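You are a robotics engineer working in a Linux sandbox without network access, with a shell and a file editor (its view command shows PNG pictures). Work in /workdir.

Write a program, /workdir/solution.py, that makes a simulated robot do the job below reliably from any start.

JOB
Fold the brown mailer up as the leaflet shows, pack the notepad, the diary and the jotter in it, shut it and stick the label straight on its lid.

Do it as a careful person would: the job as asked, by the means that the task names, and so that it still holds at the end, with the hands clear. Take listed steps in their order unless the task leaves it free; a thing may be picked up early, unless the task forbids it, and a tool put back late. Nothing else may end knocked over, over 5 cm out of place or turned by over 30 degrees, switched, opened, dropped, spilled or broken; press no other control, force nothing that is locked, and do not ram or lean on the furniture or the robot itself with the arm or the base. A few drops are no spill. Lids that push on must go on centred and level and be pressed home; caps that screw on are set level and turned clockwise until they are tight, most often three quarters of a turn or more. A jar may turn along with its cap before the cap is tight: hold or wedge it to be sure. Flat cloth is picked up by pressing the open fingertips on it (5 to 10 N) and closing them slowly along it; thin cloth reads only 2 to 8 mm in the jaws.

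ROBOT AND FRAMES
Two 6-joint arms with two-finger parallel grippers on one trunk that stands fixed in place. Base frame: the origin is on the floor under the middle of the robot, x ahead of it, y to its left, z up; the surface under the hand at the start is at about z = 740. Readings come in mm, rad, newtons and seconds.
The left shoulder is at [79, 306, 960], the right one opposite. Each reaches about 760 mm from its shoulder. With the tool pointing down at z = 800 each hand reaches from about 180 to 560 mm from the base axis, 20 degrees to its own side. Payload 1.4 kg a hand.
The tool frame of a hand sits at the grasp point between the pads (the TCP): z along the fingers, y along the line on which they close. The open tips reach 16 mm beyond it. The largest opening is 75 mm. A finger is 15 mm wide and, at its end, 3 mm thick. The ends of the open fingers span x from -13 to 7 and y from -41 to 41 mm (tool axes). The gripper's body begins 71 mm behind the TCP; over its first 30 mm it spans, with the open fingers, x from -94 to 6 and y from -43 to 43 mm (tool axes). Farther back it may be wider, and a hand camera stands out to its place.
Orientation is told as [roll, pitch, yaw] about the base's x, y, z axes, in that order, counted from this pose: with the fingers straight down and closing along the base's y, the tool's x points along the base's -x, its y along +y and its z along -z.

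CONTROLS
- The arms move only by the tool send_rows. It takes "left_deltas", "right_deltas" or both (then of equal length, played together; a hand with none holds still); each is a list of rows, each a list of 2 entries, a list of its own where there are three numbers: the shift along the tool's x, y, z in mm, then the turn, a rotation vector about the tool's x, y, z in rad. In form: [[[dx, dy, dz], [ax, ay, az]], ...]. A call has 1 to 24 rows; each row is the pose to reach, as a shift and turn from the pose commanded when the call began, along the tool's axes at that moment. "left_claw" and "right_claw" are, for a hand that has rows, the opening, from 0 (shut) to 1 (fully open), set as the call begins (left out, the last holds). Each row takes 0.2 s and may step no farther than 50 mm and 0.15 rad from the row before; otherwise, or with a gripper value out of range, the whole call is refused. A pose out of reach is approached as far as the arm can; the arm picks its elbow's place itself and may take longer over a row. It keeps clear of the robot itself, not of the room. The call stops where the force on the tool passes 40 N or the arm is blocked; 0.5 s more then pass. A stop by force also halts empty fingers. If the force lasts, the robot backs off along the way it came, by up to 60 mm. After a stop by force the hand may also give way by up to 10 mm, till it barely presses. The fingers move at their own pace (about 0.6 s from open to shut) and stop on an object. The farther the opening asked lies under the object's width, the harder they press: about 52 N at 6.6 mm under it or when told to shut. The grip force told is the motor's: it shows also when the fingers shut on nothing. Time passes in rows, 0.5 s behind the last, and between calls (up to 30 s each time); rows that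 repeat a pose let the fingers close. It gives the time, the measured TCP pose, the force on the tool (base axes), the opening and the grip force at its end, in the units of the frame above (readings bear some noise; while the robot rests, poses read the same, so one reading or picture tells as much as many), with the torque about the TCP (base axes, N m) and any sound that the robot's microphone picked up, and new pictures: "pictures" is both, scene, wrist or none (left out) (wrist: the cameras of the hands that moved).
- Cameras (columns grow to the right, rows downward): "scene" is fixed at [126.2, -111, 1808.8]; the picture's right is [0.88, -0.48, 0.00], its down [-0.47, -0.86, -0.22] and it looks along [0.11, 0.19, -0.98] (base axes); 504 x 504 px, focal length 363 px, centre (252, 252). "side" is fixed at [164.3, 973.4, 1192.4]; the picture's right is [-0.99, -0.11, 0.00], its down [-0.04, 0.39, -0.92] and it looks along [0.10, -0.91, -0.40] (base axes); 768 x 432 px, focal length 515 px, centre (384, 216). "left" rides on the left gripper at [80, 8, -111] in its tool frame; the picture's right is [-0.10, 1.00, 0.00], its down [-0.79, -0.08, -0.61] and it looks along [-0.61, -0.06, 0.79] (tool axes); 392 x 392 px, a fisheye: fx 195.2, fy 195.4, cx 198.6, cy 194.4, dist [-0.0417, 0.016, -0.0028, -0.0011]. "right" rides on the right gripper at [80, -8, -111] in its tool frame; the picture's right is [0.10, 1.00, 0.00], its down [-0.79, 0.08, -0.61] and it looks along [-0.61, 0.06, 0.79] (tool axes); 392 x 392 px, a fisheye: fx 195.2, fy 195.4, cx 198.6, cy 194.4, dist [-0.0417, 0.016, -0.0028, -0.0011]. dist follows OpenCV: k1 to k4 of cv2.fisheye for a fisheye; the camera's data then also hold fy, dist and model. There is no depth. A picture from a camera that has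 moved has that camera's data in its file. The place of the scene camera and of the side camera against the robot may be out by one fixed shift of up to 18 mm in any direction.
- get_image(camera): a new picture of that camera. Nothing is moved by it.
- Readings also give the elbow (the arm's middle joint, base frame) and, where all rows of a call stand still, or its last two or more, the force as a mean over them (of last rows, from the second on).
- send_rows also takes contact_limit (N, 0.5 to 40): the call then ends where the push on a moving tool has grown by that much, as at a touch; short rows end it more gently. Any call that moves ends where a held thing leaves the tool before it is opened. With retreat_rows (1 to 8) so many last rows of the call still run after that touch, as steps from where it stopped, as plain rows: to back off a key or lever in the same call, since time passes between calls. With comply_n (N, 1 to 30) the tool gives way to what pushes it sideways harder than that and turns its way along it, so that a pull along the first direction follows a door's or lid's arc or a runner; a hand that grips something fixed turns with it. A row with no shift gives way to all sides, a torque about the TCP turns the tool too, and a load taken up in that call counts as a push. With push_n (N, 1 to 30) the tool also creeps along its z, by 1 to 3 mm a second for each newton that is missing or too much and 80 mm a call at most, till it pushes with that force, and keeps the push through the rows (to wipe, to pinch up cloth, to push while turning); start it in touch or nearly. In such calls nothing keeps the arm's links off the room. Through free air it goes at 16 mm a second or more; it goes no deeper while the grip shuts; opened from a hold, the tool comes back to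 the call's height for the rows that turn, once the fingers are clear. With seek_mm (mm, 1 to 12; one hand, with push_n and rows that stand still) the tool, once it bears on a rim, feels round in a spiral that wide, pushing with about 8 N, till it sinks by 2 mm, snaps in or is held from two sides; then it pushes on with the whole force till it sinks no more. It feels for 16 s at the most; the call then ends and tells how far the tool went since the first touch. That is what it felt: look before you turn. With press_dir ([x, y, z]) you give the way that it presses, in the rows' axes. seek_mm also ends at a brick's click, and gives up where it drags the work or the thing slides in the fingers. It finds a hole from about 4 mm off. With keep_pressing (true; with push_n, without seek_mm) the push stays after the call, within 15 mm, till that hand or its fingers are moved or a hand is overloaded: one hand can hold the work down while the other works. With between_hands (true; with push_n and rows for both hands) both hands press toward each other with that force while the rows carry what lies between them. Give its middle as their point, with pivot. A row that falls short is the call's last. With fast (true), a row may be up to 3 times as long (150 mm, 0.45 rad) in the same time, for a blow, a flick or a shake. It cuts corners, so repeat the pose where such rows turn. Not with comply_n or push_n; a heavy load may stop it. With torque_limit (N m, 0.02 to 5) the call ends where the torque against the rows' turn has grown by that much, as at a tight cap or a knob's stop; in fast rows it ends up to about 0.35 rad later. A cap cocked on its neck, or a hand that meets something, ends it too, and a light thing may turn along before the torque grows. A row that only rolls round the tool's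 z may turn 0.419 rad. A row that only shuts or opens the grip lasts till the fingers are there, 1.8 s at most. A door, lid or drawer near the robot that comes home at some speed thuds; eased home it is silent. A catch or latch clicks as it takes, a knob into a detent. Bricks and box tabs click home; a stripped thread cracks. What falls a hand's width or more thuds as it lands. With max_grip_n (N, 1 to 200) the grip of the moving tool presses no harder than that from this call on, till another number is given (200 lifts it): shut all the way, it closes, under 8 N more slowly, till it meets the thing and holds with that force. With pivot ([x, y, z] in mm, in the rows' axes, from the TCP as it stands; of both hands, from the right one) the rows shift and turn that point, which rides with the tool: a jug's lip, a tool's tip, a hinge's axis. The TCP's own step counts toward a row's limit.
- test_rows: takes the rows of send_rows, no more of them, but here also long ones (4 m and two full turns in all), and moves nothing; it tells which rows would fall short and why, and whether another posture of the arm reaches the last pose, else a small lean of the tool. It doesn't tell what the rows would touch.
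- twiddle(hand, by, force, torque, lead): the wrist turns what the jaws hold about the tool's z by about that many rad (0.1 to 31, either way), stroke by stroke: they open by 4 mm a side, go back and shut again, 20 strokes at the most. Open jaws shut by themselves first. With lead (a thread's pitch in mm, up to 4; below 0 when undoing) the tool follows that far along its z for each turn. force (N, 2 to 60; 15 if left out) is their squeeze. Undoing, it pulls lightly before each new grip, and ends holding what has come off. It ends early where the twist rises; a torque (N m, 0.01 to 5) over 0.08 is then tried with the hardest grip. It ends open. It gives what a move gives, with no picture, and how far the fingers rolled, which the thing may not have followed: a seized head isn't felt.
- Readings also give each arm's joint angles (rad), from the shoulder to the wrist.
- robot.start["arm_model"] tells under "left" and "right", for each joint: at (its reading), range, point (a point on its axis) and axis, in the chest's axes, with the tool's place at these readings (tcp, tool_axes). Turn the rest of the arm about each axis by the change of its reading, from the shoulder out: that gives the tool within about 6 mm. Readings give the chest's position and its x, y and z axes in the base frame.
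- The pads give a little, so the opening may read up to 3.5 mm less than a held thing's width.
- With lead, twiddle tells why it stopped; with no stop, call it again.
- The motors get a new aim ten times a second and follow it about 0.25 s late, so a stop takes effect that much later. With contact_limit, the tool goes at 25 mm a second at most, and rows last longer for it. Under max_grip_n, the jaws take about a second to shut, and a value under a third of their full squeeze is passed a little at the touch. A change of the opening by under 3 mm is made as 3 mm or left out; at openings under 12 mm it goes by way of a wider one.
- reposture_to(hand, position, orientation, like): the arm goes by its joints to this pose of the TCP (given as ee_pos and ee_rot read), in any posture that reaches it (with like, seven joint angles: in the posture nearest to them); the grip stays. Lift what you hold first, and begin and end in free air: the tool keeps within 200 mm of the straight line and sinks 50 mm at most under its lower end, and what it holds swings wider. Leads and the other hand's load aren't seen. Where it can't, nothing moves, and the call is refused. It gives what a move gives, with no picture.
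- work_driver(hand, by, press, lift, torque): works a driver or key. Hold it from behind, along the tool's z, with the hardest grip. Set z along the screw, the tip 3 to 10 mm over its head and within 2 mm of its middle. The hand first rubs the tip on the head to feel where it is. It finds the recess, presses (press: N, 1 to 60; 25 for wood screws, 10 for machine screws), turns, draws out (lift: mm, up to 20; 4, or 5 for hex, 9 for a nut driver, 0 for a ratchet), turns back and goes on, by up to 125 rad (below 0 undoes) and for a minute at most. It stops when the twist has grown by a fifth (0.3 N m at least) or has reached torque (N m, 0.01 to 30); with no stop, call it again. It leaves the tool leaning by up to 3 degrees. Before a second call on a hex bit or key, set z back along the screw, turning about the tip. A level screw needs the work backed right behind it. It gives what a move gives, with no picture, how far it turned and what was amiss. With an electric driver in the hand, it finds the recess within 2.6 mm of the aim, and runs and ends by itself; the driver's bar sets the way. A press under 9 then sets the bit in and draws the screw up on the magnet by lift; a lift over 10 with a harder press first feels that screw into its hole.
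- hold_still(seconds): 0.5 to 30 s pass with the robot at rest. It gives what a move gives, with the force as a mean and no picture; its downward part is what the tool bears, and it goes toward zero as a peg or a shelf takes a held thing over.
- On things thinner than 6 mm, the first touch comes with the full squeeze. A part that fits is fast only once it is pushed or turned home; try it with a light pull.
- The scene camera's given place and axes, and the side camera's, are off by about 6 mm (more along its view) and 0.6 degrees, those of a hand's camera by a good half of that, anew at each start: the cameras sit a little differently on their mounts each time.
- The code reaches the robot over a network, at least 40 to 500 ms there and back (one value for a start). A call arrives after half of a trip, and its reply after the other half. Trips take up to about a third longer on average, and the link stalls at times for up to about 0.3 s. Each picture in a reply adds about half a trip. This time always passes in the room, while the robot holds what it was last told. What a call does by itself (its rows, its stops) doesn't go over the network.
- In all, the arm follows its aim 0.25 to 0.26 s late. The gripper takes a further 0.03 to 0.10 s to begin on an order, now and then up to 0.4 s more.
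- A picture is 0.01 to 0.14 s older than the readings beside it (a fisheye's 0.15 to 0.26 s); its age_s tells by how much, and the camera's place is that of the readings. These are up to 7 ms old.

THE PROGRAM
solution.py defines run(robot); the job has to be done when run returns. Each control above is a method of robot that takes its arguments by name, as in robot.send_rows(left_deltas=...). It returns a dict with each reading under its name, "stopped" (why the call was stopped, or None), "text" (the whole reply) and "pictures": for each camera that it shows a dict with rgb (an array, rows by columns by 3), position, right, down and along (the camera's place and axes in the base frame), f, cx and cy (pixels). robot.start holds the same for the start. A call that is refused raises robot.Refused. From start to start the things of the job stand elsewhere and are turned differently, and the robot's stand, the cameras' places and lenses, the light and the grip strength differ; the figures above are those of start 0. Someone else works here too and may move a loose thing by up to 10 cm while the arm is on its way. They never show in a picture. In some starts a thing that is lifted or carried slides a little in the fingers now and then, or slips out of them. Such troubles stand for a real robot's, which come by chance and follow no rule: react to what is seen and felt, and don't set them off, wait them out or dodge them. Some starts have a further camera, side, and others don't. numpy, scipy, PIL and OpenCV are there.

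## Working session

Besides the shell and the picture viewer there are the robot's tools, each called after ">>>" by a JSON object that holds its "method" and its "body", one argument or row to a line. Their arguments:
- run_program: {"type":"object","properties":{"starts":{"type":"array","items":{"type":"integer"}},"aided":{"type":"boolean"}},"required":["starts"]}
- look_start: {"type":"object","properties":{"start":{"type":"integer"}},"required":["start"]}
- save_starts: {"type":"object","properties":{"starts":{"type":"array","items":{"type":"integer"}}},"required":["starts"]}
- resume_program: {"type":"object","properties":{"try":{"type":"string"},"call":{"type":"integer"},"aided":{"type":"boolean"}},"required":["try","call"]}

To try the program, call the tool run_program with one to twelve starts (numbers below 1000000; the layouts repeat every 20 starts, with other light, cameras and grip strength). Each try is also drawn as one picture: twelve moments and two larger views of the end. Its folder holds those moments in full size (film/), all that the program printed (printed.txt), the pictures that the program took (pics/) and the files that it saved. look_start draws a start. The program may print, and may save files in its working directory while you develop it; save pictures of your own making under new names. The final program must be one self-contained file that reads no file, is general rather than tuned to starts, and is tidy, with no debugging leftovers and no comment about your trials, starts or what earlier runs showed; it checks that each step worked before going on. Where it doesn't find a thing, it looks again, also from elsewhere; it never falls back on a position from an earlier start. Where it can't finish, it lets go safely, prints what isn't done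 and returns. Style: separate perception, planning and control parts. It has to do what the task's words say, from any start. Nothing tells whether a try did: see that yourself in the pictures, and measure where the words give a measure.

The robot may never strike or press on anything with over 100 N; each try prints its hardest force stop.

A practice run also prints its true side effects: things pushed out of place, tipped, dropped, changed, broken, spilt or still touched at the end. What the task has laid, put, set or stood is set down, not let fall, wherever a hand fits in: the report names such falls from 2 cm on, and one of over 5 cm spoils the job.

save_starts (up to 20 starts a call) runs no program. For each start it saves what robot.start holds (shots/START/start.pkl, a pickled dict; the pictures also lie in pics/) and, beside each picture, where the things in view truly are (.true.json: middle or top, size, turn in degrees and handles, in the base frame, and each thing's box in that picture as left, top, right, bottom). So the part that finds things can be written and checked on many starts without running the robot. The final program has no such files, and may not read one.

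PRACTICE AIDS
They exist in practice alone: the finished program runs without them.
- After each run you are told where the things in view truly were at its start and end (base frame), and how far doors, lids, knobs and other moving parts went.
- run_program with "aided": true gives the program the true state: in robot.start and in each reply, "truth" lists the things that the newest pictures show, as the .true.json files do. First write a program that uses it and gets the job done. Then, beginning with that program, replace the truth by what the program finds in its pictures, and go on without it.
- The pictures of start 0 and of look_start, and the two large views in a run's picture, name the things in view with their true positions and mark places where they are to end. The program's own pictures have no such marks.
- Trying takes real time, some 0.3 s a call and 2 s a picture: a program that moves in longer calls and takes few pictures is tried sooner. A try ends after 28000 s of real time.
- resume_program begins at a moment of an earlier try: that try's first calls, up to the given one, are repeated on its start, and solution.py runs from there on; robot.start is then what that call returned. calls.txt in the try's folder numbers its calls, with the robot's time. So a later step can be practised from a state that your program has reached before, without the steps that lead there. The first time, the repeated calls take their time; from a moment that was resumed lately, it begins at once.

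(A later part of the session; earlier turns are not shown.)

```bash
cd /workdir && cat src/f_control.py src/g_worker.py
```

```text
# =============================================================================
# Control
# =============================================================================

class Failed(Exception):
    """A step did not work."""


class Blocked(Failed):
    """A move was stopped or fell short."""


class Arm:
    """One arm's state: what was read last, what is aimed at and what was commanded for it."""

    LEEWAY = 0.35       # rad by which the hand may be turned otherwise than aimed, at the edge of its reach

    def __init__(self, start, hand):
        self.hand = hand
        self.model = ArmModel(start, hand)
        self.q = self.model.at.copy()
        self.read(start)
        self.restart()

    def read(self, reply):
        h = self.hand
        R = Rotation.from_euler("xyz", reply[f"{h}_ee_rot"]).as_matrix() @ TOOL_DOWN
        self.reading = Pose(reply[f"{h}_ee_pos"], R)
        self.q = self.model.solve(self.reading, np.array(reply[f"{h}_joint angles"])[JOINTS])
        self.width = reply[f"{h}_width"]
        self.force = np.array(reply[f"{h}_ft_force"], float)

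    def restart(self):
        """Take the arm's present place as its aim and its command."""
        self.command = self.reading
        self.aim_q, self.slack = self.q.copy(), np.zeros(6)
        self.aim = Aim(self.tip(), self.pose.R)

    @property
    def pose(self):
        return self.model.true(self.q)

    def tip(self, point=TIP):
        return self.pose(point)

    def route(self, aim):
        """Aims on the straight line to this one, the hand turning the way that its joints allow."""
        goal, start = self.model.reach(aim, self.LEEWAY), self.aim.pose(aim.point)
        if goal is None:
            raise Blocked(f"the {self.hand} hand cannot reach {aim.place.round()}")
        return [Aim(start + share * (aim.place - start), self.model.true(self.aim_q + share * (goal - self.aim_q)).R,
                    point=aim.point) for share in (0.25, 0.5, 0.75)] + [aim]

    def commands(self, aims):
        """For each aim: the joints it needs, the lead against their friction, and the pose to command."""
        q, slack, out = self.aim_q, self.slack, []
        for aim in aims:
            new = self.model.follow(aim, q, self.LEEWAY)
            if new is None:
                raise Blocked(f"the {self.hand} hand cannot reach {aim.place.round()}")
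            slack = np.clip(slack + (new - q) / np.radians(0.2), -1, 1)
            q = new
            joints = q + FRICTION * slack + self.model.give(q, aim)
            out.append((aim, q, slack, self.model.told(np.clip(joints, self.model.low, self.model.high))))
        return out


class Rig:
    """Both arms, moved by true poses and forces."""

    ROW_TIME, ROW_SHIFT, ROW_TURN, ROWS = 0.2, 48.0, 0.145, 24

    def __init__(self, robot):
        self.robot = robot
        self.arms = {hand: Arm(robot.start, hand) for hand in HANDS}
        self.gains = {name: white_balance(data["rgb"]) for name, data in robot.start["pictures"].items()}
        self.clicks = 0

    def __getitem__(self, hand):
        return self.arms[hand]

    def picture(self, camera):
        return Picture(camera, self.robot.get_image(camera=camera)["pictures"][camera], self.gains[camera])

    def move(self, paths, speed=200.0, claws=None, rest=0, **options):
        """Run the hands together through their lists of aims; claws are openings in mm."""
        paths = {h: p if isinstance(p, list) else [p] for h, p in paths.items()}
        rows = self._rows(paths, speed)
        plan = {h: self[h].commands(aims + aims[-1:] * rest) for h, aims in rows.items()}
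        self._send(plan, claws or {}, options)

    def grip(self, hand, opening, rows=3, **options):
        arm = self[hand]
        self._send({hand: [(arm.aim, arm.aim_q, arm.slack, arm.command)] * rows}, {hand: opening}, options)

    def _rows(self, paths, speed):
        rows = {h: [] for h in paths}
        now = {h: self[h].aim for h in paths}
        for leg in range(max(map(len, paths.values()))):
            goals = {h: path[min(leg, len(path) - 1)] for h, path in paths.items()}
            count = 1
            for h, goal in goals.items():
                shift, turn = Pose(now[h].pose(goal.point), now[h].R).gap(Pose(goal.place, goal.R))
                count = max(count, shift / min(speed * self.ROW_TIME, 40.0), turn / 0.12,
                            np.linalg.norm(goal.force - now[h].force) / 3.0)
            count = int(np.ceil(count))
            for h, goal in goals.items():
                rows[h] += [now[h].toward(goal, (i + 1) / count) for i in range(count)]
            now = goals
        return rows

    def _split_long_rows(self, plan):
        last = {h: self[h].command for h in plan}
        out = {h: [] for h in plan}
        for row in zip(*plan.values()):
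            row = dict(zip(plan, row))
            gaps = np.array([last[h].gap(row[h][3]) for h in plan])
            count = max(1, int(np.ceil((gaps / (self.ROW_SHIFT, self.ROW_TURN)).max())))
            for h in plan:
                out[h] += [row[h][:3] + (last[h].toward(row[h][3], (i + 1) / count),) for i in range(count)]
                last[h] = row[h][3]
        return out

    def _send(self, plan, claws, options):
        plan = self._split_long_rows(plan)
        for first in range(0, len(next(iter(plan.values()))), self.ROWS):
            call = dict(options)
            for h, rows in plan.items():
                steps = [self[h].command.inv() @ row[3] for row in rows[first:first + self.ROWS]]
                call[f"{h}_deltas"] = [[s.p.tolist(), rotvec(s.R).tolist()] for s in steps]
                if h in claws:
                    call[f"{h}_claw"] = float(np.clip(claws[h] / FULL_OPENING, 0, 1))
            reply = self.robot.send_rows(**call)
            self.clicks += reply["text"].count("click")
            for arm in self.arms.values():
                arm.read(reply)
            if reply["stopped"] or "out of reach" in reply["text"]:
                for h in plan:
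                    self[h].restart()
                raise Blocked(reply["stopped"] or re.search(r".*out of reach.*", reply["text"]).group())
            for h, rows in plan.items():
                arm = self[h]
                arm.aim, arm.aim_q, arm.slack, arm.command = rows[first:first + self.ROWS][-1]


# =============================================================================
# The steps of the job
# =============================================================================

LEFT, RIGHT = HANDS
OUTER_PAD = fingertip(FULL_OPENING)


class Worker:
    """Moves that all steps share.

    Places are in the mailer's frame, told for the left hand and mirrored for the right.  A turn is the hand's
    yaw, then how far its fingers swing forward and inward.
    """

    def __init__(self, rig, scene):
        self.rig, self.scene = rig, scene

    @property
    def box(self):
        return self.scene.box

    @property
    def folds(self):
        return self.scene.folds

    def aim(self, hand, place, turn=(0, 0, 0), force=NO_FORCE, point=TIP, frame=None):
        s, frame = SIDE[hand], frame or self.box
        mirror = vec(1, s, 1)
        return Aim(frame(mirror * place), frame.R @ hand_axes(s * turn[0], turn[1], -s * turn[2]),
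                   self.box.R @ (mirror * force), mirror * point)

    def by(self, hand, aim, shift):
        return aim.shifted(self.box.R @ (vec(1, SIDE[hand], 1) * shift))

    def here(self, hand):
        arm = self.rig[hand]
        return self.box.inv()(arm.tip(arm.aim.point)) * (1, SIDE[hand], 1)

    def pinches(self, hand, layers=1):
        """Whether the fingers are shut on so many layers of card."""
        return CARD * (layers - 0.7) < self.rig[hand].width < CARD * (layers + 1)

    def touch(self, aims):
        """Set fingertips down gently where they are aimed."""
        self.rig.move({hand: aim.shifted((0, 0, 9)) for hand, aim in aims.items()}, speed=100)
        self.rig.move({hand: aim.shifted((0, 0, -3)) for hand, aim in aims.items()}, speed=15, rest=1)

    def press(self, hands, newtons):
        arms = [self.rig[hand] for hand in hands]
        self.rig.move({a.hand: Aim(a.tip(a.aim.point), a.aim.R, (0, 0, -newtons), a.aim.point) for a in arms})

    def hold(self, hand, place, turn, newtons):
        self.touch({hand: self.aim(hand, place, turn)})
        self.press([hand], newtons)

    def lift_off(self, hands, rise):
        aims = {hand: self.rig[hand].aim.relaxed() for hand in hands}
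        self.rig.move({hand: [aim, aim.shifted((0, 0, rise))] for hand, aim in aims.items()})

    def let_go(self, hand, opening=30, back=60):
        """Stop pressing, open the fingers and draw them back along themselves."""
        arm = self.rig[hand]
        self.rig.move({hand: arm.aim.relaxed()}, rest=1)
        self.rig.grip(hand, opening)
        self.rig.move({hand: arm.aim.shifted(-back * arm.aim.R[:, 2])})

    def braced(self, hand, aims, share=0.8, pull=0.0):
        """The working hand's aims, and those of the other hand, which holds the mailer against them."""
        holder = self.rig[OTHER[hand]].aim
        pushes = [-share * aim.force - pull * self.box.R[:, 0] for aim in aims]
        return {hand: aims, OTHER[hand]: [holder.shifted(0, (*push[:2], holder.force[2])) for push in pushes]}

    def slide(self, paths):
        """Take what the fingertips press on through these places, then make up for the arms' give."""
        rig, aims = self.rig, {}
        for hand, places in paths.items():
            aim = rig[hand].aim
            aims[hand] = [Aim(b, aim.R, aim.force + 2 * (b - a) / (np.linalg.norm(b - a) + 0.5))
                          for a, b in zip([aim.place, *places], places)]
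        rig.move(aims, speed=60, rest=1)
        for _ in range(2):
            short = {hand: (places[-1] - rig[hand].tip()) * (1, 1, 0) for hand, places in paths.items()}
            if max(map(np.linalg.norm, short.values())) > 3:
                rig.move({hand: rig[hand].aim.shifted(d) for hand, d in short.items()}, speed=40, rest=1)
        rig.move({hand: Aim(rig[hand].tip(), rig[hand].aim.R) for hand in paths})

    def drag(self, route, height):
        """Slide the mailer through these poses with one fingertip of each hand."""
        spot = np.clip(350 - self.box.p[0], 0, 100 if height <= CARD else 20), 85, height
        aims = {hand: self.aim(hand, spot, (0, 0, 10)) for hand in HANDS}
        self.rig.move({hand: self.rig[hand].route(aim.shifted((0, 0, 70))) for hand, aim in aims.items()},
                      claws=dict.fromkeys(HANDS, 0))
        self.touch(aims)
        self.press(HANDS, 6)
        held = {hand: self.box.inv()(self.rig[hand].aim.place) for hand in HANDS}
        self.slide({hand: [pose(held[hand]) for pose in sweep(self.box, *route)[1:]] for hand in HANDS})
        self.scene.box = route[-1]
        self.lift_off(HANDS, 70)

    def stands_at(self, goal, distance=10.0, angle=4.0):
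        shift, turn = self.box.gap(goal)
        return shift < distance and turn < np.radians(angle)

    def look_at(self, hand, point):
        """Pictures of a point from close above it."""
        arm = self.rig[hand]
        shoulder = arm.model.points[0]
        x, y = (point - shoulder)[:2]
        reach, heading = np.hypot(x, y), rz(np.degrees(np.arctan2(y, x)))
        place = (*(shoulder + np.clip(reach, 240, 530) * heading[:, 0])[:2], point[2] + 125)
        self.travel(hand, Aim(place, heading @ hand_axes(0, np.interp(reach, (340, 530), (0, 38)), 0)))
        return self.scene.look(hand, "scene")

    def travel(self, hand, aim, **options):
        self.rig.move({hand: self.rig[hand].route(aim)}, rest=1, **options)

    def step_aside(self, hand):
        self.travel(hand, Aim((320, 330 * SIDE[hand], TABLE_Z + 200), hand_axes()))

    def back_off(self, hand):
        """Free a hand from whatever it touches and lift it clear."""
        arm = self.rig[hand]
        with suppress(Blocked):
            self.rig.move({hand: Aim(arm.tip(), arm.pose.R)})
            if 1 < arm.width < 12:
                self.rig.grip(hand, 25)
            out = arm.aim.shifted(-50 * arm.aim.R[:, 2])
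            self.rig.move({hand: [out, out.shifted((0, 0, np.clip(TABLE_Z + 130 - out.place[2], 0, 90)))]}, speed=100)

    def repeat(self, what, hand, act, done, expected=None, tries=3):
        """Do something with a hand and look at the mailer, until it has worked."""
        other = self.rig[OTHER[hand]]
        for _ in range(tries):
            holding = other.aim
            try:
                act()
            except Blocked:
                if holding.force.any():
                    self.rig.move({other.hand: Aim(other.tip(holding.point), holding.R, holding.force, holding.point)})
                self.back_off(hand)
                if not holding.force.any():
                    self.back_off(other.hand)
            self.scene.locate(expected)
            if done():
                return
        raise Failed(what)

    def fold(self, crease, least, hand, act, expected, tries=3):
        """Repeat a move until a crease is seen to be folded by at least so much."""
        self.repeat(f"the {crease} crease does not stay folded", hand, act, lambda: self.folds[crease] >= least,
                    expected, tries)


class Surveyor(Worker):
    """Finds the things, and calibrates the arms and the cameras on the flat blank."""

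    LOOKOUTS = ((320, 330), (480, 300), (330, 450), (450, 170))
    VIEWS = (((0, 150, 130), (0, 0, 0)), ((-20, 130, 110), (-70, 0, 35)), ((70, 130, 110), (-25, 25, 20)),
             ((10, 130, 100), (30, 0, 40)), ((-30, 170, 110), (-50, -10, 5)), ((30, 100, 100), (0, 10, 15)))
    CLOSE_VIEWS = (((20, 100, 40), (-45, 15, 25)), ((0, 90, 35), (0, 0, 10)))

    def survey(self):
        scene = self.scene
        pictures = self.calibrate() or self.calibrate()
        if not pictures:
            raise Failed("the flat mailer is not found lying still")
        for count, more in enumerate(self.look_round()):
            pictures += more
            scene.books = {book: find_book(pictures, book) for book in BOOKS}
            scene.label = find_label(pictures)
            if count and scene.label and all(scene.books.values()):
                outlines = [laid(self.box, panel[3]) for panel in PANELS.values()]
                scene.table = FreeTable(pictures, outlines + [footprint(p, BOOK + 8) for p in scene.books.values()])
                return
        raise Failed("not found: " + ", ".join(n for n, p in {**scene.books, "label": scene.label}.items() if not p))

    def look_round(self):
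        for x, y in self.LOOKOUTS:
            self.rig.move({hand: self.rig[hand].route(Aim((x, y * SIDE[hand], TABLE_Z + 200), hand_axes()))
                           for hand in HANDS}, rest=1, claws=dict.fromkeys(HANDS, 0))
            yield self.scene.look("scene", *HANDS)

    def calibrate(self):
        """Gives the hand cameras' pictures, or None if the blank is not seen or has been moved meanwhile."""
        rig, scene, first = self.rig, self.scene, []
        for more in self.look_round():
            first += more
            scene.box = find_blank(first)
            if scene.box:
                break
        else:
            return None
        scene.calibration = calibration = Calibration({hand: rig[hand].model for hand in HANDS}, scene.box)
        calibration.add(first[-3:-2])
        x, y = np.clip(scene.box.p[0], 330, 370), scene.box.p[1]
        pictures = []
        for views, frame in ((self.VIEWS, on_table(x, 0.6 * y, 0)), (self.CLOSE_VIEWS, on_table(x, y, 0))):
            for view in views:
                rig.move({hand: self.aim(hand, *view, frame=frame) for hand in HANDS}, rest=1)
                pictures += scene.look(*HANDS)
                calibration.add(pictures[-2:])
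        calibration.add(first[-2:])
        self.lift_off(HANDS, 110)
        for picture in pictures:
            picture.pose = calibration.camera(picture)
        scene.box = calibration.mailer
        now, _, share = track(scene.look("scene"), [0.5], scene.box, scene.folds, (), 24)
        return pictures if share > 0.3 and self.stands_at(now, 5, 2) else None
```

```bash
cd /workdir && cat src/h_folder.py
```

```text
class BoxFolder(Worker):
    """Folds the flat blank up into an open box.

    A crease keeps only about half of the angle that it is bent by, so the panels are overfolded, and one hand
    holds the box while the other works.
    """

    def place_blank(self):
        self.scene.locate()
        stations = Stations(self.scene)
        if not self.stands_at(stations.raising):
            self.repeat("the blank does not slide into place", LEFT, lambda: self.drag(stations.route(self.box), CARD),
                        lambda: self.stands_at(stations.raising), tries=4)

    def raise_back_wall(self):
        def attempt():
            if self.folds["left wing"] < 9:
                self.fold("left wing", 9, LEFT, lambda: self.pry_wing(LEFT), {"left wing": 12}, tries=5)
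            self.swing_lid_up(LEFT)

        self.fold("back", 32, LEFT, attempt, {"back": 45, "left wing": 14, "lid": 0})

    def raise_front_wall(self):
        def attempt():
            self.tip_back(LEFT)
            self.scene.locate({"tilt": 42, "back": self.folds["back"]})
            self.repeat("the front wall is not caught", RIGHT, lambda: self.catch_front_wall(RIGHT),
                        lambda: self.pinches(RIGHT))
            self.bend_front_wall(RIGHT, Stations(self.scene).folding)

        self.fold("front", 40, RIGHT, attempt, {"front": 52, "tilt": 0})
        self.fold("front", 80, LEFT, lambda: self.overfold_front_wall(LEFT),
                  {"front": 90, "left front ear": -41, "right front ear": -41})

    def fold_ears(self):
        for hand in HANDS:
            if hand == RIGHT:
                self.repeat("the front wall is not caught", LEFT, lambda: self.take_front_wall(LEFT),
                            lambda: self.pinches(LEFT), {"front": 90})
                self.lift_off([RIGHT], 90)
                self.rig.move({RIGHT: self.aim(RIGHT, (-40, 200, 130), (20, 5, 20))})
                self.scene.locate({"back": self.folds["back"]})
            for wall in ("front", "back"):
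                ear = f"{hand} {wall} ear"
                self.fold(ear, 60, hand, lambda: self.fold_ear(hand, wall), {ear: 88, wall: self.folds[wall]})

    def fold_right_wall(self):
        self.fold("right outer", 25, RIGHT, lambda: self.raise_side(RIGHT), {"right outer": 40, "back": self.folds["back"]})
        self.hold_floor(RIGHT)
        self.let_go(LEFT)
        self.rig.move({LEFT: self.aim(LEFT, (-30, 180, 170), (-45, 10, 40))})
        self.scene.locate({"back": self.folds["back"]})
        self.repeat("the lid is not caught", LEFT, lambda: self.take_lid(LEFT),
                    lambda: self.pinches(LEFT) and self.folds["back"] > 78, {"back": 88, "lid": 2})
        self.lift_off([RIGHT], 120)
        self.rig.move({RIGHT: [self.aim(RIGHT, place, (0, 10, 42)) for place in ((-25, 200, 150), (-15, 228, 95))]})
        self.scene.locate({"right outer": self.folds["right outer"]})
        self.rig.move({RIGHT: self.aim(RIGHT, (-12, 218, 64), (0, 10, 42))})
        self.lock_side(RIGHT, self.folds["right outer"], 5)
        self.release_lid(LEFT)
        self.scene.locate({"back": 85, "left wing": 0})

    def fold_left_wall(self):
        stations = Stations(self.scene)
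        self.under_flap(LEFT, stations.rolling)
        self.lock_side(LEFT, 30, 0)
        self.let_go(LEFT, 30, 80)
        self.scene.locate({"back": 90})
        self.carry(RIGHT, stations.packing)
        self.let_go(RIGHT, 30, 80)
        self.step_aside(RIGHT)
        self.scene.locate({f"{hand} {crease}": self.folds[f"{hand} {crease}"] for hand in HANDS for crease in ("outer", "inner")})
        if min(self.folds[f"{hand} {crease}"] for hand in HANDS for crease in ("outer", "inner")) < 80:
            raise Failed("a side wall has sprung open")

    # ---- Back wall -----------------------------------------------------------

    def pry_wing(self, hand):
        """Lift the lid's wing off the table by the friction of one fingertip pushed against its edge."""
        rig, holder, turn = self.rig, OTHER[hand], (0, 5, 15)
        radius, preload, out, up = 48.5, 9.0, vec(0, 1, 0), vec(0, 0, 1)
        rig.move({holder: self.aim(holder, (165, 50, 50), (0, 10, 20)),
                  hand: self.aim(hand, (180, 160, 50), turn, point=OUTER_PAD)}, claws={hand: FULL_OPENING, holder: 0}, rest=1)
        self.hold(holder, (165, 50, CARD), (0, 10, 20), 22)
        self.scene.locate()
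        self.touch({hand: self.aim(hand, (180, 152, 0), turn, point=OUTER_PAD)})
        start = self.here(hand)
        start[1] = 144
        rig.move(self.braced(hand, [self.aim(hand, start, turn, -push * out - 3.5 * up, OUTER_PAD) for push in (5, 5, preload)]),
                 speed=10, rest=1)
        crease, aims = self.here(hand) - radius * out, []
        for rise in np.r_[0, 0, np.cumsum(np.minimum(np.linspace(0.8, 5, 40), 3.0))][:25]:
            _, radial, tangent = rx(min(np.degrees(rise / radius), 55)).T
            aims.append(self.aim(hand, crease + radius * radial, turn,
                                 -preload * radial + 2 * min(rise / 6, 1) * tangent, OUTER_PAD))
        rig.move(self.braced(hand, aims))
        away = self.aim(hand, crease + (radius + 18) * radial, turn, point=OUTER_PAD)
        rig.move(self.braced(hand, [aims[-1].relaxed(), away]), speed=100)
        self.lift_off([holder], 60)

    def on_lid(self, hand, angle, radius, v, turn, moment=0.0, gap=1.5, point=TIP, roll=False):
        """A fingertip on the lid's outer face while the back wall stands at this angle; the hand may roll with it."""
        radial, _, tangent = ry(-angle).T
        aim = self.aim(hand, vec(59, v, CARD / 2) + radius * radial - gap * tangent, turn, moment / radius * tangent, point)
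        aim.R = aim.R @ rz(roll * SIDE[hand] * min(angle, 90))
        return aim

    def swing_lid_up(self, hand):
        """Slip a finger under the raised wing and on under the lid, and swing lid and back wall up together."""
        rig, holder, flat, held = self.rig, OTHER[hand], (0, 0, 60), (-90, 25, 25)
        spot = max(-42, 280 - self.box.p[0]), 0
        rig.move({hand: self.aim(hand, (185, 165, 40), flat, point=OUTER_PAD), holder: self.aim(holder, (*spot, 50), held)},
                 claws={hand: FULL_OPENING, holder: 0})
        self.hold(holder, (*spot, CARD), held, 22)
        rig.move({hand: [self.aim(hand, place, flat, point=OUTER_PAD) for place in ((185, 160, 6), (185, 135, 5))]}, speed=50)
        rig.move(self.braced(hand, [self.aim(hand, (185, v, 5), flat, force, OUTER_PAD) for v, force in (
            (115, (0, -2, 1)), (98, (0, -2.5, 1.5)), (82, (0, -2.5, 1.5)))]), speed=30, rest=1)
        rig.move(self.braced(hand, [
            self.on_lid(hand, angle, radius, v, flat, moment, point=OUTER_PAD, roll=True) for angle, radius, moment, v in (
                (8, 125, 250, 82), (15, 123, 400, 82), (30, 120, 420, 82), (45, 118, 420, 82), (60, 116, 420, 82),
                (75, 116, 420, 82), (90, 116, 400, 82), (107, 116, 380, 82), (90, 120, 200, 82), (70, 124, 50, 82),
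                (50, 128, 0, 82), (42, 128, 0, 175))]), speed=100, rest=1)
        self.lift_off([holder], 60)

    # ---- Front wall ----------------------------------------------------------

    def wall(self, name, angle, tilt=0.0):
        """The frame in which the front or back wall, at this crease angle, stands upright."""
        return panel_poses({name: angle}, tipped(self.box, tilt))[name] @ panel_poses({name: 90})[name].inv()

    def tip_back(self, hand):
        """Press the raised lid down, so that the floor and the front wall rise off the table."""
        turn = (-90, 25, 35)
        self.rig.move({hand: [self.aim(hand, (60, 200, 160), (-45, 10, 45)), self.aim(hand, (0, 170, 175), turn),
                              self.aim(hand, (10, 60, 175), turn)],
                       OTHER[hand]: self.aim(OTHER[hand], (-50, 260, 170), (-90, 20, 15))})
        self.rig.move({hand: [self.on_lid(hand, angle, 175, 60, turn, gap=-4) for angle in (85, 68, 50, 35, 22)]},
                      speed=120, rest=1)

    def catch_front_wall(self, hand):
        frame, turn = self.wall("front", self.folds["front"], self.folds["tilt"]), (-90, 0, 20)
        self.rig.move({hand: self.aim(hand, (-59, 70, 85), turn, frame=frame)}, claws={hand: 45})
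        self.rig.move({hand: self.aim(hand, (-59, 60, 34), turn, frame=frame)}, speed=80, rest=1)
        self.rig.grip(hand, 0, 8, max_grip_n=30)

    def bend_front_wall(self, hand, goal):
        """Crease the pinched front wall by pressing the floor back onto the table, and take the blank to the goal."""
        rig, other, turn, tilt = self.rig, OTHER[hand], (-90, 0, 20), self.folds["tilt"]
        rig.move({other: [self.by(other, rig[other].aim, (0, 60, 40)), self.aim(other, (60, 250, 150), (-60, 10, 40))]})
        rig.move({hand: [self.aim(hand, (-59, 60, 34), turn, (0, 0, -7), frame=self.wall("front", 100 * s, tilt * (1 - s)))
                         for s in (0.2, 0.5, 0.8, 1.0)]}, speed=80, rest=1)
        self.scene.locate({"front": 99, "tilt": 0})
        grip = vec(-59, *self.here(hand)[1:])
        rig.move({hand: [self.aim(hand, grip + (0, 0, 2), turn, frame=self.box.toward(goal, s)) for s in (0, 0.5, 1)]
                  + [self.aim(hand, grip, turn, (0, 0, -3), frame=goal)]}, speed=80, rest=1)
        self.scene.box = goal
        self.scene.locate({"front": 90})
        rig.move({hand: self.aim(hand, grip, turn, (0, 0, -2), frame=self.wall("front", 60))})
        self.let_go(hand)

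    def overfold_front_wall(self, hand):
        """Press the front wall nearly flat, so that it springs back to upright; the other hand stays on the floor."""
        rig, holder, held, turn = self.rig, OTHER[hand], (-90, 0, 42), (0, 0, 25)

        def on(angle, moment=0.0, gap=2.0):
            backward, _, tangent = ry(angle).T
            return self.aim(hand, vec(-59, 20, CARD / 2) - 47 * backward - gap * tangent, turn,
                            moment / 47 * (tangent + 0.3 * backward))

        over = [self.aim(hand, (-90, 130, 150), turn), self.aim(hand, (-120, 40, 100), turn)]
        if rig[holder].aim.force.any():
            rig.move({hand: over}, claws={hand: 0})
        else:
            rig.move({holder: [self.aim(holder, (-10, 80, 90), held), self.aim(holder, (25, 55, 50), held)], hand: over},
                     claws=dict.fromkeys(HANDS, 0))
            self.hold(holder, (25, 55, CARD), held, 22)
        rig.move({hand: self.aim(hand, (-120, 20, 42), turn)})
        rig.move(self.braced(hand, [on(*step) for step in (
            (60, 0, 20), (75, 200, 14), (90, 400, 12), (110, 450, 9), (130, 500, 5), (145, 750), (157, 1050),
            (164, 1300))]), speed=80, rest=2)
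        rig.move(self.braced(hand, [on(*step) for step in (
            (160, 600), (145, 400, 3), (125, 250, 5), (105, 80, 10), (90, 0, 25), (90, 0, 45))]), speed=80)
        rig.move({hand: self.aim(hand, (-100, 90, 100), (20, 0, 15))})

    def on_front_wall(self, hand, angle, force=NO_FORCE, rise=0.0, at=(36, 34)):
        return self.aim(hand, (-59, at[0], at[1] + rise), (-90, 0, 42), force, frame=self.wall("front", angle))

    def take_front_wall(self, hand):
        rig, angle = self.rig, self.folds["front"]
        rig.move({hand: [self.aim(hand, (-40, 130, 130), (-45, 10, 35)), self.on_front_wall(hand, angle, rise=50)]},
                 claws={hand: 30})
        rig.move({hand: self.on_front_wall(hand, angle)}, speed=80, rest=1)
        rig.grip(hand, 0, 7, max_grip_n=45)
        rig.move({hand: [self.on_front_wall(hand, angle, (0, 0, -8)), self.on_front_wall(hand, 90, (0, 0, -8))]}, rest=1)

    # ---- Ears ----------------------------------------------------------------

    def on_ear(self, hand, wall, angle, push=0.0):
        """A fingertip on the outer face of the ear of the front or back wall."""
        s, t = (1 if wall == "back" else -1), np.radians(angle)
        radial, tangent = vec(-s * np.sin(t), np.cos(t), 0), vec(-s * np.cos(t), -np.sin(t), 0)
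        lean = self.box.inv() @ self.wall(wall, self.folds[wall] - np.interp(angle, (90, 170), (0, 3.5 + 3.5 * s)))
        if wall == "back":
            turn = (0, np.interp(angle, (0, 95, 120), (10, 20, 22)), np.interp(angle, (20, 70, 160), (45, 38, 15)))
            gap = np.interp(angle, (0, 90, 150), (6, 2, 6))
        else:
            turn = (50, np.interp(angle, (-40, 0), (0, 5)), np.interp(angle, (-40, 95), (10, 25)))
            gap = 5
        return self.aim(hand, lean(vec(59 * s, 105, 32) + 39 * radial - gap * tangent), turn, push * lean.R @ tangent)

    def fold_ear(self, hand, wall):
        start = min(self.folds[f"{hand} {wall} ear"], 0.0)
        if wall == "back":
            lean = self.box.inv() @ self.wall(wall, self.folds[wall])
            behind = [np.maximum(lean(place), (0, 0, 5.5)) for place in ((80, 144, 76), (78, 144, 40))]
            behind = [self.aim(hand, place, (0, 12, 45)) for place in behind]
            approach = [self.by(hand, behind[0], shift) for shift in ((-10, 45, 110), (0, 36, 36))]
        else:
            behind = [self.on_ear(hand, wall, start - 22)]
            approach = [self.by(hand, behind[0], (0, 0, 70))]
        swing = [self.on_ear(hand, wall, angle, np.interp(angle - start, (0, 30, 100, 170), (0, 1.0, 1.6, 2.2)))
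                 for angle in np.linspace(start, 176 if wall == "back" else 160, 9)]
        self.rig.move({hand: approach}, claws={hand: 0})
        self.rig.move({hand: behind + swing}, speed=100, rest=1)
        back = [self.on_ear(hand, wall, angle) for angle in (145, 125, 105, 85, 65)]
        self.rig.move({hand: back + [self.by(hand, back[-1], (0, 30, 70))]}, speed=100, rest=1)

    # ---- Side walls ----------------------------------------------------------

    def on_side(self, hand, angles, radius, u, turn, moment=0.0, drag=0.0, gap=4.5, point=TIP):
        """A fingertip on the inner wall's outer face, at the angles of the side's three creases."""
        place = vec(u, 108.2, CARD / 2)
        for angle, length in zip(np.cumsum(angles), (58.1, 6.9, radius)):
            _, radial, tangent = rx(angle).T
            place = place + length * radial
        force = moment / (radius + (65 if angles[1] < 10 else 7)) * (tangent + drag * radial)
        return self.aim(hand, place - gap * tangent, turn, force, point)

    def raise_side(self, hand):
        """The other hand lifts the box by its front wall, so that a finger gets under the side flap and swings it up."""
        rig, holder, low = self.rig, OTHER[hand], (0, 8, 37)
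        at = self.here(holder)[1:]
        rig.move({holder: self.on_front_wall(holder, 90, at=at)})
        rig.move({hand: [self.aim(hand, (-30, 240, 130), low), self.aim(hand, (-30, 240, 48), low)],
                  holder: self.on_front_wall(holder, 90, (0, 0, 1), rise=75, at=at)}, speed=120, rest=1)
        rig.move({hand: self.aim(hand, (-30, 196, 46), low)}, speed=80)
        swing = [self.on_side(hand, (angle, 0, 0), 34, u, turn, moment) for angle, u, turn, moment in (
            (30, -28, low, 200), (45, -24, low, 220), (65, -20, (0, 14, 40), 260), (88, -15, (0, 20, 35), 330))]
        rig.move({hand: swing[0], holder: self.on_front_wall(holder, 90, rise=-1, at=at)}, speed=80)
        rig.move({hand: swing[0], holder: self.on_front_wall(holder, 90, (0, 0, -18), at=at)}, rest=1)
        rig.move(self.braced(hand, swing), speed=100, rest=1)
        away = [self.aim(hand, (-22, 235, 85), low), self.aim(hand, (-22, 220, 170), low)]
        rig.move(self.braced(hand, [aim.relaxed() for aim in swing[:0:-1]] + away), rest=1)

    def hold_floor(self, hand):
        turn = (0, 30, 20)
        self.rig.move({hand: [self.aim(hand, (-15, 130, 140), turn), self.aim(hand, (-14, 50, 90), turn)]}, claws={hand: 0})
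        self.hold(hand, (-14, 50, CARD), turn, 18)

    def astride_lid(self, hand, angle, radius, v, opening, force=NO_FORCE):
        """The fork about the lid's side edge, its rear finger at the lid's outer face."""
        aim = self.on_lid(hand, angle, radius, v, (0, 0, 60), point=fingertip(opening), roll=True)
        slant = np.interp(self.box.p[1], (30, 150), (0, 22)) * np.interp(angle, (30, 85), (1, 0))
        return Aim(aim.place, rz(slant) @ aim.R, self.box.R @ force, aim.point)

    def take_lid(self, hand):
        """Pinch the lid from the side and hold the back wall upright by it."""
        rig, start = self.rig, self.folds["back"] - 9
        rig.move({hand: [self.aim(hand, (60, 200, 170), (-30, 0, 50)), self.astride_lid(hand, start, 122, 175, 56)]},
                 claws={hand: 56})
        rig.move({hand: self.astride_lid(hand, start, 120, 80, 56)}, speed=100)
        rig.move(self.braced(hand, [self.astride_lid(hand, angle, 108, 80, 56, push * ry(-angle)[:, 2])
                                    for angle, push in ((start + 12, 0.5), (75, 2), (90, 3))]), speed=100)
        rig.move({hand: [self.astride_lid(hand, 90, 108, 80, opening, (-3, 0, 0)) for opening in (28, 3)]},
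                 claws={hand: 0}, rest=5, max_grip_n=50)
        rig.move({hand: self.astride_lid(hand, 90, 108, 80, 3, (-5, 0, -22))}, rest=1)

    def release_lid(self, hand):
        """Let the lid go, and on the way out bend its raised wing back out of the side flap's way."""
        rig = self.rig
        rig.move({hand: rig[hand].aim.relaxed()}, rest=1)
        rig.grip(hand, 40)
        aim = rig[hand].aim
        rig.move({hand: [self.by(hand, aim, shift) for shift in ((0, 48, 10), (42, 48, 10), (42, 80, 10))]
                  + [self.aim(hand, (60, 190, 150), (-45, 10, 45))]}, speed=100, rest=1)

    def lock_side(self, hand, start, pull):
        """Swing the side flap up, roll its inner wall over the ears and click its tabs into the floor."""
        rig, finger, upright = self.rig, fingertip(-60), (0, 30, 0)

        def on(angles, radius, turn, *push):
            return self.on_side(hand, angles, radius, -12, turn, *push, point=finger)

        rig.move(self.braced(hand, [self.on_side(hand, (start, 0, 0), 42, -12, (0, 10, 42), 60),
                                    self.on_side(hand, (62, 0, 0), 30, -12, (0, 20, 42), 180)], 0.6, pull), speed=80)
        rig.move(self.braced(hand, [on((88, 3, 3), 22, (0, 28, 35), 300, 0, 4.5)], 0.6, pull), claws={hand: 60}, rest=1)
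        rig.move(self.braced(hand, [
            on((90, 25, 12), 22, (0, 30, 25), 220, 0.3, 4), on((90, 50, 14), 22, (0, 30, 15), 240, 0.3, 3),
            on((90, 75, 16), 20, (0, 30, 5), 250, 0.4, 2), on((90, 90, 20), 18, upright, 260, 0.4, 1.5),
            self.aim(hand, (-8, 75, 32), upright, (0, 2, -3), finger),
            self.aim(hand, (-8, 76, 25), upright, (0, 2, -2), finger)], 0.6, pull), speed=50, rest=1)
        clicks = rig.clicks
        rig.move({hand: self.aim(hand, (-8, 105, 22), upright)}, claws={hand: 0}, rest=5, max_grip_n=200)
        rig.move({hand: self.aim(hand, self.here(hand), upright, (0, 0, -25))}, claws={hand: 0})
        for squeeze in (15, 11, 11):
            if rig.clicks < clicks + 2:
                rig.grip(hand, 0, 4, max_grip_n=squeeze)
        rig.move({hand: rig[hand].aim.shifted(0, (0, 0, -10))}, rest=1)
        self.folds.update({f"{hand} outer": 90.0, f"{hand} top": 82.0, f"{hand} inner": 98.0})
        if rig.clicks == clicks:
            raise Failed(f"the {hand} wall does not click into the floor")

    def under_flap(self, hand, goal):
        """The other hand tilts the box by its finished wall, so that a finger gets under the flat flap."""
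        rig, holder, low, turn = self.rig, OTHER[hand], (0, 10, 45), (0, 25, 0)
        rig.move({holder: rig[holder].aim.relaxed()}, rest=1)
        rig.grip(holder, 25)
        rig.move({holder: self.aim(holder, (-5, 105, 30), turn)}, rest=1)
        rig.grip(holder, 0, 4, max_grip_n=200)
        grip = self.here(holder)

        def held(roll, force=NO_FORCE):
            frame = self.box @ about(vec(0, -110 * SIDE[hand], 0), rx(SIDE[hand] * roll))
            return self.aim(holder, grip, turn, force, frame=frame)

        rig.move({holder: held(0)})
        self.scene.box = goal
        rig.move({holder: [held(0, (0, 0, -2)), held(15, (0, 0, -4))],
                  hand: [self.aim(hand, (-12, 250, 150), low), self.aim(hand, (-12, 245, 50), low)]}, claws={hand: 0}, rest=1)
        rig.move({hand: self.aim(hand, (-12, 198, 46), low)}, speed=80)
        rig.move({hand: self.on_side(hand, (30, 0, 0), 34, -12, low, 200), holder: held(0, (0, 0, -20))}, speed=60, rest=1)

    def carry(self, hand, goal):
        """Slide the box to the goal by the wall that this hand pinches."""
        arm = self.rig[hand]
        held = self.box.inv() @ Pose(arm.tip(), arm.aim.R)
        aims = [Aim(pose.p + (0, 0, 3), pose.R) for pose in (self.box.toward(goal, s) @ held for s in (0, 0.5, 1))]
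        self.rig.move({hand: aims + [aims[-1].shifted((0, 0, -3), (0, 0, -3))]}, speed=80, rest=1)
        self.scene.box = goal
```

```bash
cd /workdir && cat src/i_packer.py src/j_lid.py src/k_label.py src/l_run.py
```

```text
class Packer(Worker):
    """Slides the books out of the mailer's way and, later, stacks them in it; the left hand does both."""

    def others(self, book, among=BOOKS):
        return [self.scene.books[name] for name in among if name != book]

    def grasp(self, book, among=BOOKS):
        return plan_grasp(self.rig[LEFT].model, self.scene.books[book], self.others(book, among))

    def sight(self, book, pictures=None):
        """Find a book again, searching for it if need be; tells whether it lay where it was thought to be."""
        before = self.scene.books[book]
        found = find_book(pictures, book) if pictures else None
        for point in (before.p, *((x, y, before.p[2]) for x, y in ((450, 330), (300, 330), (560, 230), (430, 480)))):
            found = found or find_book(self.look_at(LEFT, vec(*point)), book)
        if not found:
            raise Failed(f"the {book} is not found")
        self.scene.books[book] = found
        return np.linalg.norm(found.p - before.p) < 12 and abs(wrap(found.yaw - before.yaw, 180)) < 10

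    def make_room(self):
        scene, stations = self.scene, Stations(self.scene)

        def room(points, at_goal=True):
            return stations.room_for_books(self.box, points) if at_goal else clearance(BLANK_PATCHES, [self.box], points)

        for _ in range(10):
            books = [b for b in BOOKS if room(footprint(scene.books[b], BOOK)) < 10 or not self.grasp(b)]
            if not books:
                return
            self.slide_one(books, BOOKS, room)
        raise Failed("the books cannot be got out of the way")

    def slide_one(self, books, among, room):
        """Slide the one of these books that has the freest way."""
        scene = self.scene
        plans = {b: plan_slide(self.rig[LEFT].model, scene.books[b], self.others(b, among), scene.table, room) for b in books}
        book = min(books, key=lambda b: plans[b][2] if plans[b] else np.inf)
        if not plans[book]:
            raise Failed(f"the {book} is out of reach")
        if not self.sight(book):
            return
        goal, R, _ = plans[book]
        top = Aim(scene.books[book].p, R)
        try:
            self.travel(LEFT, top.shifted((0, 0, 50)), claws={LEFT: 0})
            self.touch({LEFT: top})
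            self.press([LEFT], 5)
            self.slide({LEFT: [vec(*goal[:2], self.rig[LEFT].aim.place[2])]})
            self.lift_off([LEFT], 50)
        except Blocked:
            self.back_off(LEFT)
        scene.books[book] = Pose(goal, scene.books[book].R)
        self.sight(book)

    def pack(self):
        for layer, book in enumerate(BOOKS):
            for _ in range(4):
                try:
                    self.stow(self.fetch(book, BOOKS[layer:]), layer)
                except Blocked:
                    self.set_down()
                if self.lies_packed(book, layer):
                    break
            else:
                raise Failed(f"the {book} does not get into the mailer")

    def fetch(self, book, among):
        """Pick a book up; gives the hand's lean."""
        rig = self.rig
        self.sight(book)
        for _ in range(6):
            grasp = self.grasp(book, among)
            if not grasp:
                self.slide_one([book], among, lambda points, _: clearance([patch(-70, 70, -120, 150)], [self.box], points))
                continue
            self.travel(LEFT, book_aim(*grasp, 110), claws={LEFT: FULL_OPENING})
            if self.sight(book, self.scene.look(LEFT)):
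                break
        else:
            raise Failed(f"the {book} cannot be taken")
        pose, lean = grasp
        seen = self.scene.books[book]
        pose = Pose(seen.p, pose.R @ rz(wrap(seen.yaw - pose.yaw, 180)))
        rig.move({LEFT: book_aim(pose, lean, 26)}, rest=1)
        rig.move({LEFT: book_aim(pose, lean, 4)}, speed=30, rest=1)
        rig.grip(LEFT, 0, 6, max_grip_n=45)
        if abs(rig[LEFT].width - BOOK[1]) > 6:
            raise Blocked(f"the {book} is not between the fingers")
        rig.move({LEFT: book_aim(pose, lean, 28)}, speed=60)
        return lean

    def in_box(self, lean, u, v, z, force=NO_FORCE):
        """The hand with a book across the box, tilted so that the gripper keeps off the upright lid."""
        return Aim(self.box((u, v, z)), self.box.R @ ry(-8) @ rz(-90) @ hand_axes(0, lean, 0), force, BOOK_GRIP)

    def stow(self, lean, layer):
        rig, rest = self.rig, 8 + BOOK[2] * layer
        self.travel(LEFT, self.in_box(lean, -15, 215, 32))
        self.scene.locate()
        rig.move({LEFT: [self.in_box(lean, *place, 76) for place in ((-15, 200), (-15, 60), (-6, 0))]}, speed=150, rest=1)
        rig.move({LEFT: self.in_box(lean, 0, 0, rest + 17)}, speed=80)
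        rig.move({LEFT: [self.in_box(lean, 0, 0, rest + 1), self.in_box(lean, 0, 0, rest, (0, 0, -2))]}, speed=25, rest=1)
        rig.grip(LEFT, 63, 2)
        rig.move({LEFT: [self.in_box(lean, 0, 0, rest + 4), self.in_box(lean, -12, 0, 95)]}, speed=80)
        rig.move({LEFT: self.in_box(lean, -20, 20, 125)}, rest=1)

    def set_down(self):
        """After a stop: put a book that is still held down below the hand, and clear the hand."""
        rig, arm = self.rig, self.rig[LEFT]
        with suppress(Blocked):
            if abs(arm.width - BOOK[1]) < 6:
                rig.move({LEFT: arm.aim.shifted((0, 0, TABLE_Z + 2 - arm.aim.place[2]))}, speed=25, contact_limit=8)
        with suppress(Blocked):
            rig.grip(LEFT, 68)
        self.back_off(LEFT)

    def lies_packed(self, book, layer):
        inside = table_grid(6, (-24, 25), (-40, 41), CARD + BOOK[2] * (layer + 1))
        picture = self.scene.look(LEFT)[0]
        seen = picture.at(cover(picture, book), self.box(inside)).mean()
        self.rig.move({LEFT: self.in_box(0, -25, 215, 130)})
        return seen > 0.3


class LidCloser(Worker):
    """Folds the lid's tuck flap and wings and shuts the lid with all three inside."""

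    def fold_flaps(self):
        self.scene.locate({"lid": self.folds["lid"]})
        self.repeat("the lid is not caught", LEFT, lambda: self.pinch_lid(LEFT), lambda: self.pinches(LEFT))
        self.fold("tuck", 72, RIGHT, lambda: self.fold_tuck(RIGHT), {"tuck": 88})
        for hand in (RIGHT, LEFT):
            self.repeat(f"the {hand} wing does not fold", hand, lambda: self.fold_wing(hand), lambda: self.pinches(hand, 2))
            self.folds[f"{hand} wing"] = 172.0
            self.leave_lid(OTHER[hand])
        self.leave_lid(LEFT)
        self.scene.locate({"left wing": 102, "right wing": 102, "tuck": 88, "lid": 1})

    def shut(self):
        def attempt():
            self.hold_rim(LEFT)
            self.swing_lid_down(RIGHT)
            self.let_go(LEFT, 0, 60)

        self.fold("lid", 82, RIGHT, attempt, {"lid": 90})

    def at_lid_edge(self, hand, u, v, force=NO_FORCE, opening=0.0, z=103):
        """The fork from the side at the upright lid, closing along u."""
        aim = self.aim(hand, (u, v, z), (0, 0, 56), force, fingertip(opening))
        aim.R = aim.R @ rz(SIDE[hand] * 90)
        return aim

    def pinch_lid(self, hand):
        rig = self.rig
        self.travel(hand, self.at_lid_edge(hand, 20, 200, z=170), claws={hand: 40})
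        rig.move({hand: [self.at_lid_edge(hand, 55, 165, z=140), self.at_lid_edge(hand, 58, 78, z=112)]}, speed=120)
        rig.grip(hand, 0, 5, max_grip_n=200)
        rig.move({hand: self.at_lid_edge(hand, 58, 78, (0, 0, -12), z=112)}, rest=1)

    def fold_tuck(self, hand):
        """Crease the tuck flap, swing it over with one finger, then squeeze it flat on the lid."""
        rig, hinge, opening = self.rig, vec(59, 0, 173.5), 64

        def at(u, z, force=NO_FORCE, point=TIP):
            return self.aim(hand, (u, -5, z), (-90, 0, 45), force, point)

        def on(angle, push, gap, radius):
            backward, _, radial = ry(-angle).T
            u, _, z = hinge + radius * radial + gap * backward
            return at(u, z, -push * backward, fingertip(-opening))

        def held(angle, radius=20):
            return self.aim(hand, hinge + (0, -5, radius), (-90, 0, 32), frame=self.box @ about(hinge, ry(-angle)))

        self.travel(hand, self.aim(hand, (20, 150, 230), (-90, 10, 50)), claws={hand: 45})
        if self.folds["tuck"] < 25:
            rig.move({hand: self.aim(hand, (50, 40, 245), (-90, 5, 45))})
            rig.move({hand: held(0)}, speed=100)
            rig.grip(hand, 0, 4, max_grip_n=200)
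            rig.move({hand: [held(angle) for angle in (30, 60, 82)]}, rest=1)
            rig.move({hand: held(45)})
            rig.grip(hand, 30, 2)
        rig.move({hand: [held(45, 70), self.by(hand, on(45, 0, 25, 34), (0, 10, 25))]}, claws={hand: opening})
        rig.move(self.braced(hand, [on(*step) for step in (
            (45, 0, 14, 34), (50, 3, 4, 34), (75, 7, 3, 32), (100, 7.5, 2, 30), (125, 7.5, 2, 30))]), speed=60, rest=1)
        rig.move(self.braced(hand, [at(56, 143, (0, 0, -2))]), claws={hand: 0}, rest=5, max_grip_n=200)
        rig.move({hand: [at(40, 150), at(36, 170), at(38, 215)]}, claws={hand: opening}, speed=120, rest=1)

    def fold_wing(self, hand):
        """Swing the wing round with one finger, then squeeze it flat on the lid and keep hold of both."""
        rig, opening = self.rig, 64

        def on(angle, push, gap):
            backward, radial, _ = rz(angle).T
            u, v, _ = vec(59, 97.5, 0) + 31 * radial + gap * backward
            return self.at_lid_edge(hand, u, v, -push * backward, -opening)

        rig.move({hand: [self.at_lid_edge(hand, u, 168, opening=-opening, z=z) for u, z in ((40, 150), (80, 125))]},
                 claws={hand: opening})
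        rig.move({hand: self.at_lid_edge(hand, 80, 126, opening=-opening)}, speed=120)
        rig.move(self.braced(hand, [on(*step) for step in (
            (0, 0, 8), (25, 2, 5), (50, 2.5, 4), (75, 3, 3), (100, 3, 2), (125, 3, 2), (140, 3, 2))]), speed=80, rest=1)
        rig.move(self.braced(hand, [self.at_lid_edge(hand, 56, 72)]), claws={hand: 0}, rest=5, max_grip_n=200)
        rig.move({hand: self.at_lid_edge(hand, 56, 72, (0, 0, -8))}, rest=1)

    def leave_lid(self, hand):
        self.rig.move({hand: self.rig[hand].aim.relaxed()})
        self.rig.move({hand: [self.at_lid_edge(hand, 42, 78), self.at_lid_edge(hand, 38, 100, z=108),
                              self.at_lid_edge(hand, 38, 165, z=135)]}, claws={hand: 64}, speed=120)

    def hold_rim(self, hand):
        self.rig.move({hand: [self.aim(hand, (10, 170, 130), (0, 0, 60)), self.aim(hand, (15, 103, 90), (0, 0, 64))]},
                      claws={hand: 0})
        self.hold(hand, (15, 102, 64), (0, 0, 64), 18)

    def swing_lid_down(self, hand):
        """The fork's rear finger swings the lid down while its front finger steers the tuck flap in."""
        rig, wide, narrow = self.rig, FULL_OPENING, 54

        def at(u, z, opening, force=NO_FORCE):
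            return self.aim(hand, (u, 10, z), (-90, 0, 25), force, fingertip(opening))

        def on(angle, radius, moment, gap=2.0):
            backward, _, radial = ry(-angle).T
            u, _, z = vec(59, 0, 59.5) + radius * radial + gap * backward
            return at(u, z, wide, -moment / radius * backward)

        rig.move({hand: [self.aim(hand, (40, 150, 230), (-90, 0, 40)), at(72, 200, wide)]}, claws={hand: wide})
        rig.move({hand: on(0, 92, 0, 12)}, speed=120)
        rig.move(self.braced(hand, [on(*step) for step in ((3, 92, 150, 6), (15, 88, 280, 3), (30, 82, 300), (48, 68, 300))]),
                 speed=80, rest=1)
        rig.move(self.braced(hand, [at(12, 103, narrow, (3, 0, -4))]), claws={hand: narrow}, rest=2)
        rig.move(self.braced(hand, [at(13, 93, narrow, (4, 0, -6)), at(8, 82, narrow, (3, 0, -9)),
                                    at(2, 70, narrow, (0, 0, -10))]), speed=50, rest=1)
        rig.move(self.braced(hand, [at(-5, 70, wide, (-2, 0, -8))]), claws={hand: wide}, rest=1)
        rig.move(self.braced(hand, [at(-8, 61, wide, (-2, 0, -8)), at(-8, 61, wide, (-2, 0, -22))]), speed=50, rest=1)
        self.lift_off([hand], 90)


class Labeller(Worker):
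    """Takes the label off its feeder with the right hand and sticks it on the lid."""

    def stick(self):
        for _ in range(3):
            self.sight()
            plan = plan_label(self.rig[RIGHT].model, self.scene)
            if not plan:
                raise Failed("the label is out of reach")
            hold, station = plan
            if not self.stands_at(station):
                self.repeat("the mailer does not slide into place", LEFT, lambda: self.drag([station], LABEL_PLACE.p[2]),
                            lambda: self.stands_at(station))
            self.take(hold)
            self.lay(hold)
            self.dab()
            return

    def sight(self):
        """Find the label again, from close above it."""
        scene = self.scene
        for _ in range(4):
            pictures = self.look_at(RIGHT, scene.label.p)
            rough = find_label(pictures) or scene.label
            found, drop = fit_rectangle(pictures[:1], [paleness(pictures[0])], rough, LABEL)
            moved = np.linalg.norm(found.p - scene.label.p) > 20
            scene.label = found
            if drop > 0.6 and not moved:
                return
        raise Failed("the label is not found")

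    def take(self, hold):
        """Bring one finger under the label's overhanging end and close on it while rising."""
        rig, label = self.rig, self.scene.label
        self.travel(RIGHT, hold.aim(label, -60, 40, 40), claws={RIGHT: 40})
        rig.move({RIGHT: hold.aim(label, -54, -16, 40)}, speed=100)
        rig.move({RIGHT: hold.aim(label, -31, -16, 40)}, speed=60, rest=1)
        rig.move({RIGHT: hold.aim(label, -30, -4, 16)}, claws={RIGHT: 16}, rest=2, max_grip_n=30)
        rig.move({RIGHT: hold.aim(label, -31, 3)}, claws={RIGHT: 0}, rest=4)
        rig.move({RIGHT: [hold.aim(label, -33, 22), hold.aim(label, -40, 70)]}, speed=60)

    def lay(self, hold):
        """Lower the label onto the lid, far end first, and let it go while the left hand holds it down."""
        rig, turn = self.rig, (-30, 0, 35)
        self.travel(LEFT, self.aim(LEFT, (20, 90, 120), turn), claws={LEFT: 0})
        self.travel(RIGHT, hold.aim(self.box @ LABEL_PLACE, -12, 85))
        self.scene.locate()
        place = self.box @ LABEL_PLACE
        rig.move({RIGHT: hold.aim(place, -9, 64)}, speed=80, rest=1)
        rig.move({RIGHT: [hold.aim(place, *step) for step in ((-9, 52), (-14, 40), (-22, 25), (-28, 12), (-30, 7))]},
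                 speed=40, rest=1)
        spot = LABEL_PLACE((20, 0, 0))
        rig.move({LEFT: self.aim(LEFT, spot + (0, 0, 40), turn)})
        self.hold(LEFT, spot, turn, 8)
        rig.move({RIGHT: hold.aim(place, -30, 6, 14)}, claws={RIGHT: 14}, rest=2)
        rig.move({RIGHT: [hold.aim(place, -45, 6, 14), hold.aim(place, -70, 10, 14)]}, speed=30, rest=1)
        rig.move({RIGHT: hold.aim(place, -60, 80, 14)})
        self.step_aside(RIGHT)
        self.lift_off([LEFT], 15)

    def dab(self):
        """Press the label down from end to end."""
        for u in (0, -18, -36, 36):
            spot = LABEL_PLACE((u, 0, 0))
            self.rig.move({LEFT: self.aim(LEFT, spot + (0, 0, 15), (0, 0, 20))}, claws={LEFT: 0})
            self.hold(LEFT, spot, (0, 0, 20), 6)
            self.lift_off([LEFT], 15)
        self.lift_off([LEFT], 90)


# =============================================================================
# The job
# =============================================================================

STEPS = (("find the things", Surveyor, Surveyor.survey),
         ("slide the books out of the way", Packer, Packer.make_room),
         ("lay the blank straight", BoxFolder, BoxFolder.place_blank),
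         ("raise the back wall", BoxFolder, BoxFolder.raise_back_wall),
         ("raise the front wall", BoxFolder, BoxFolder.raise_front_wall),
         ("fold the ears in", BoxFolder, BoxFolder.fold_ears),
         ("fold the right wall", BoxFolder, BoxFolder.fold_right_wall),
         ("fold the left wall", BoxFolder, BoxFolder.fold_left_wall),
         ("pack the books", Packer, Packer.pack),
         ("fold the lid's flaps", LidCloser, LidCloser.fold_flaps),
         ("shut the lid", LidCloser, LidCloser.shut),
         ("stick the label on", Labeller, Labeller.stick))


def run(robot):
    rig = Rig(robot)
    scene = Scene(rig)
    for index, (_, worker, step) in enumerate(STEPS):
        try:
            step(worker(rig, scene))
        except (Failed, robot.Refused) as trouble:
            print(f"Stopped: {trouble}.")
            print("Not done:", "; ".join(name for name, _, _ in STEPS[index:]) + ".")
            break
    else:
        print("The mailer is folded, packed, shut and labelled.")
    for hand in HANDS:
        with suppress(robot.Refused):
            Worker(rig, scene).back_off(hand)
```

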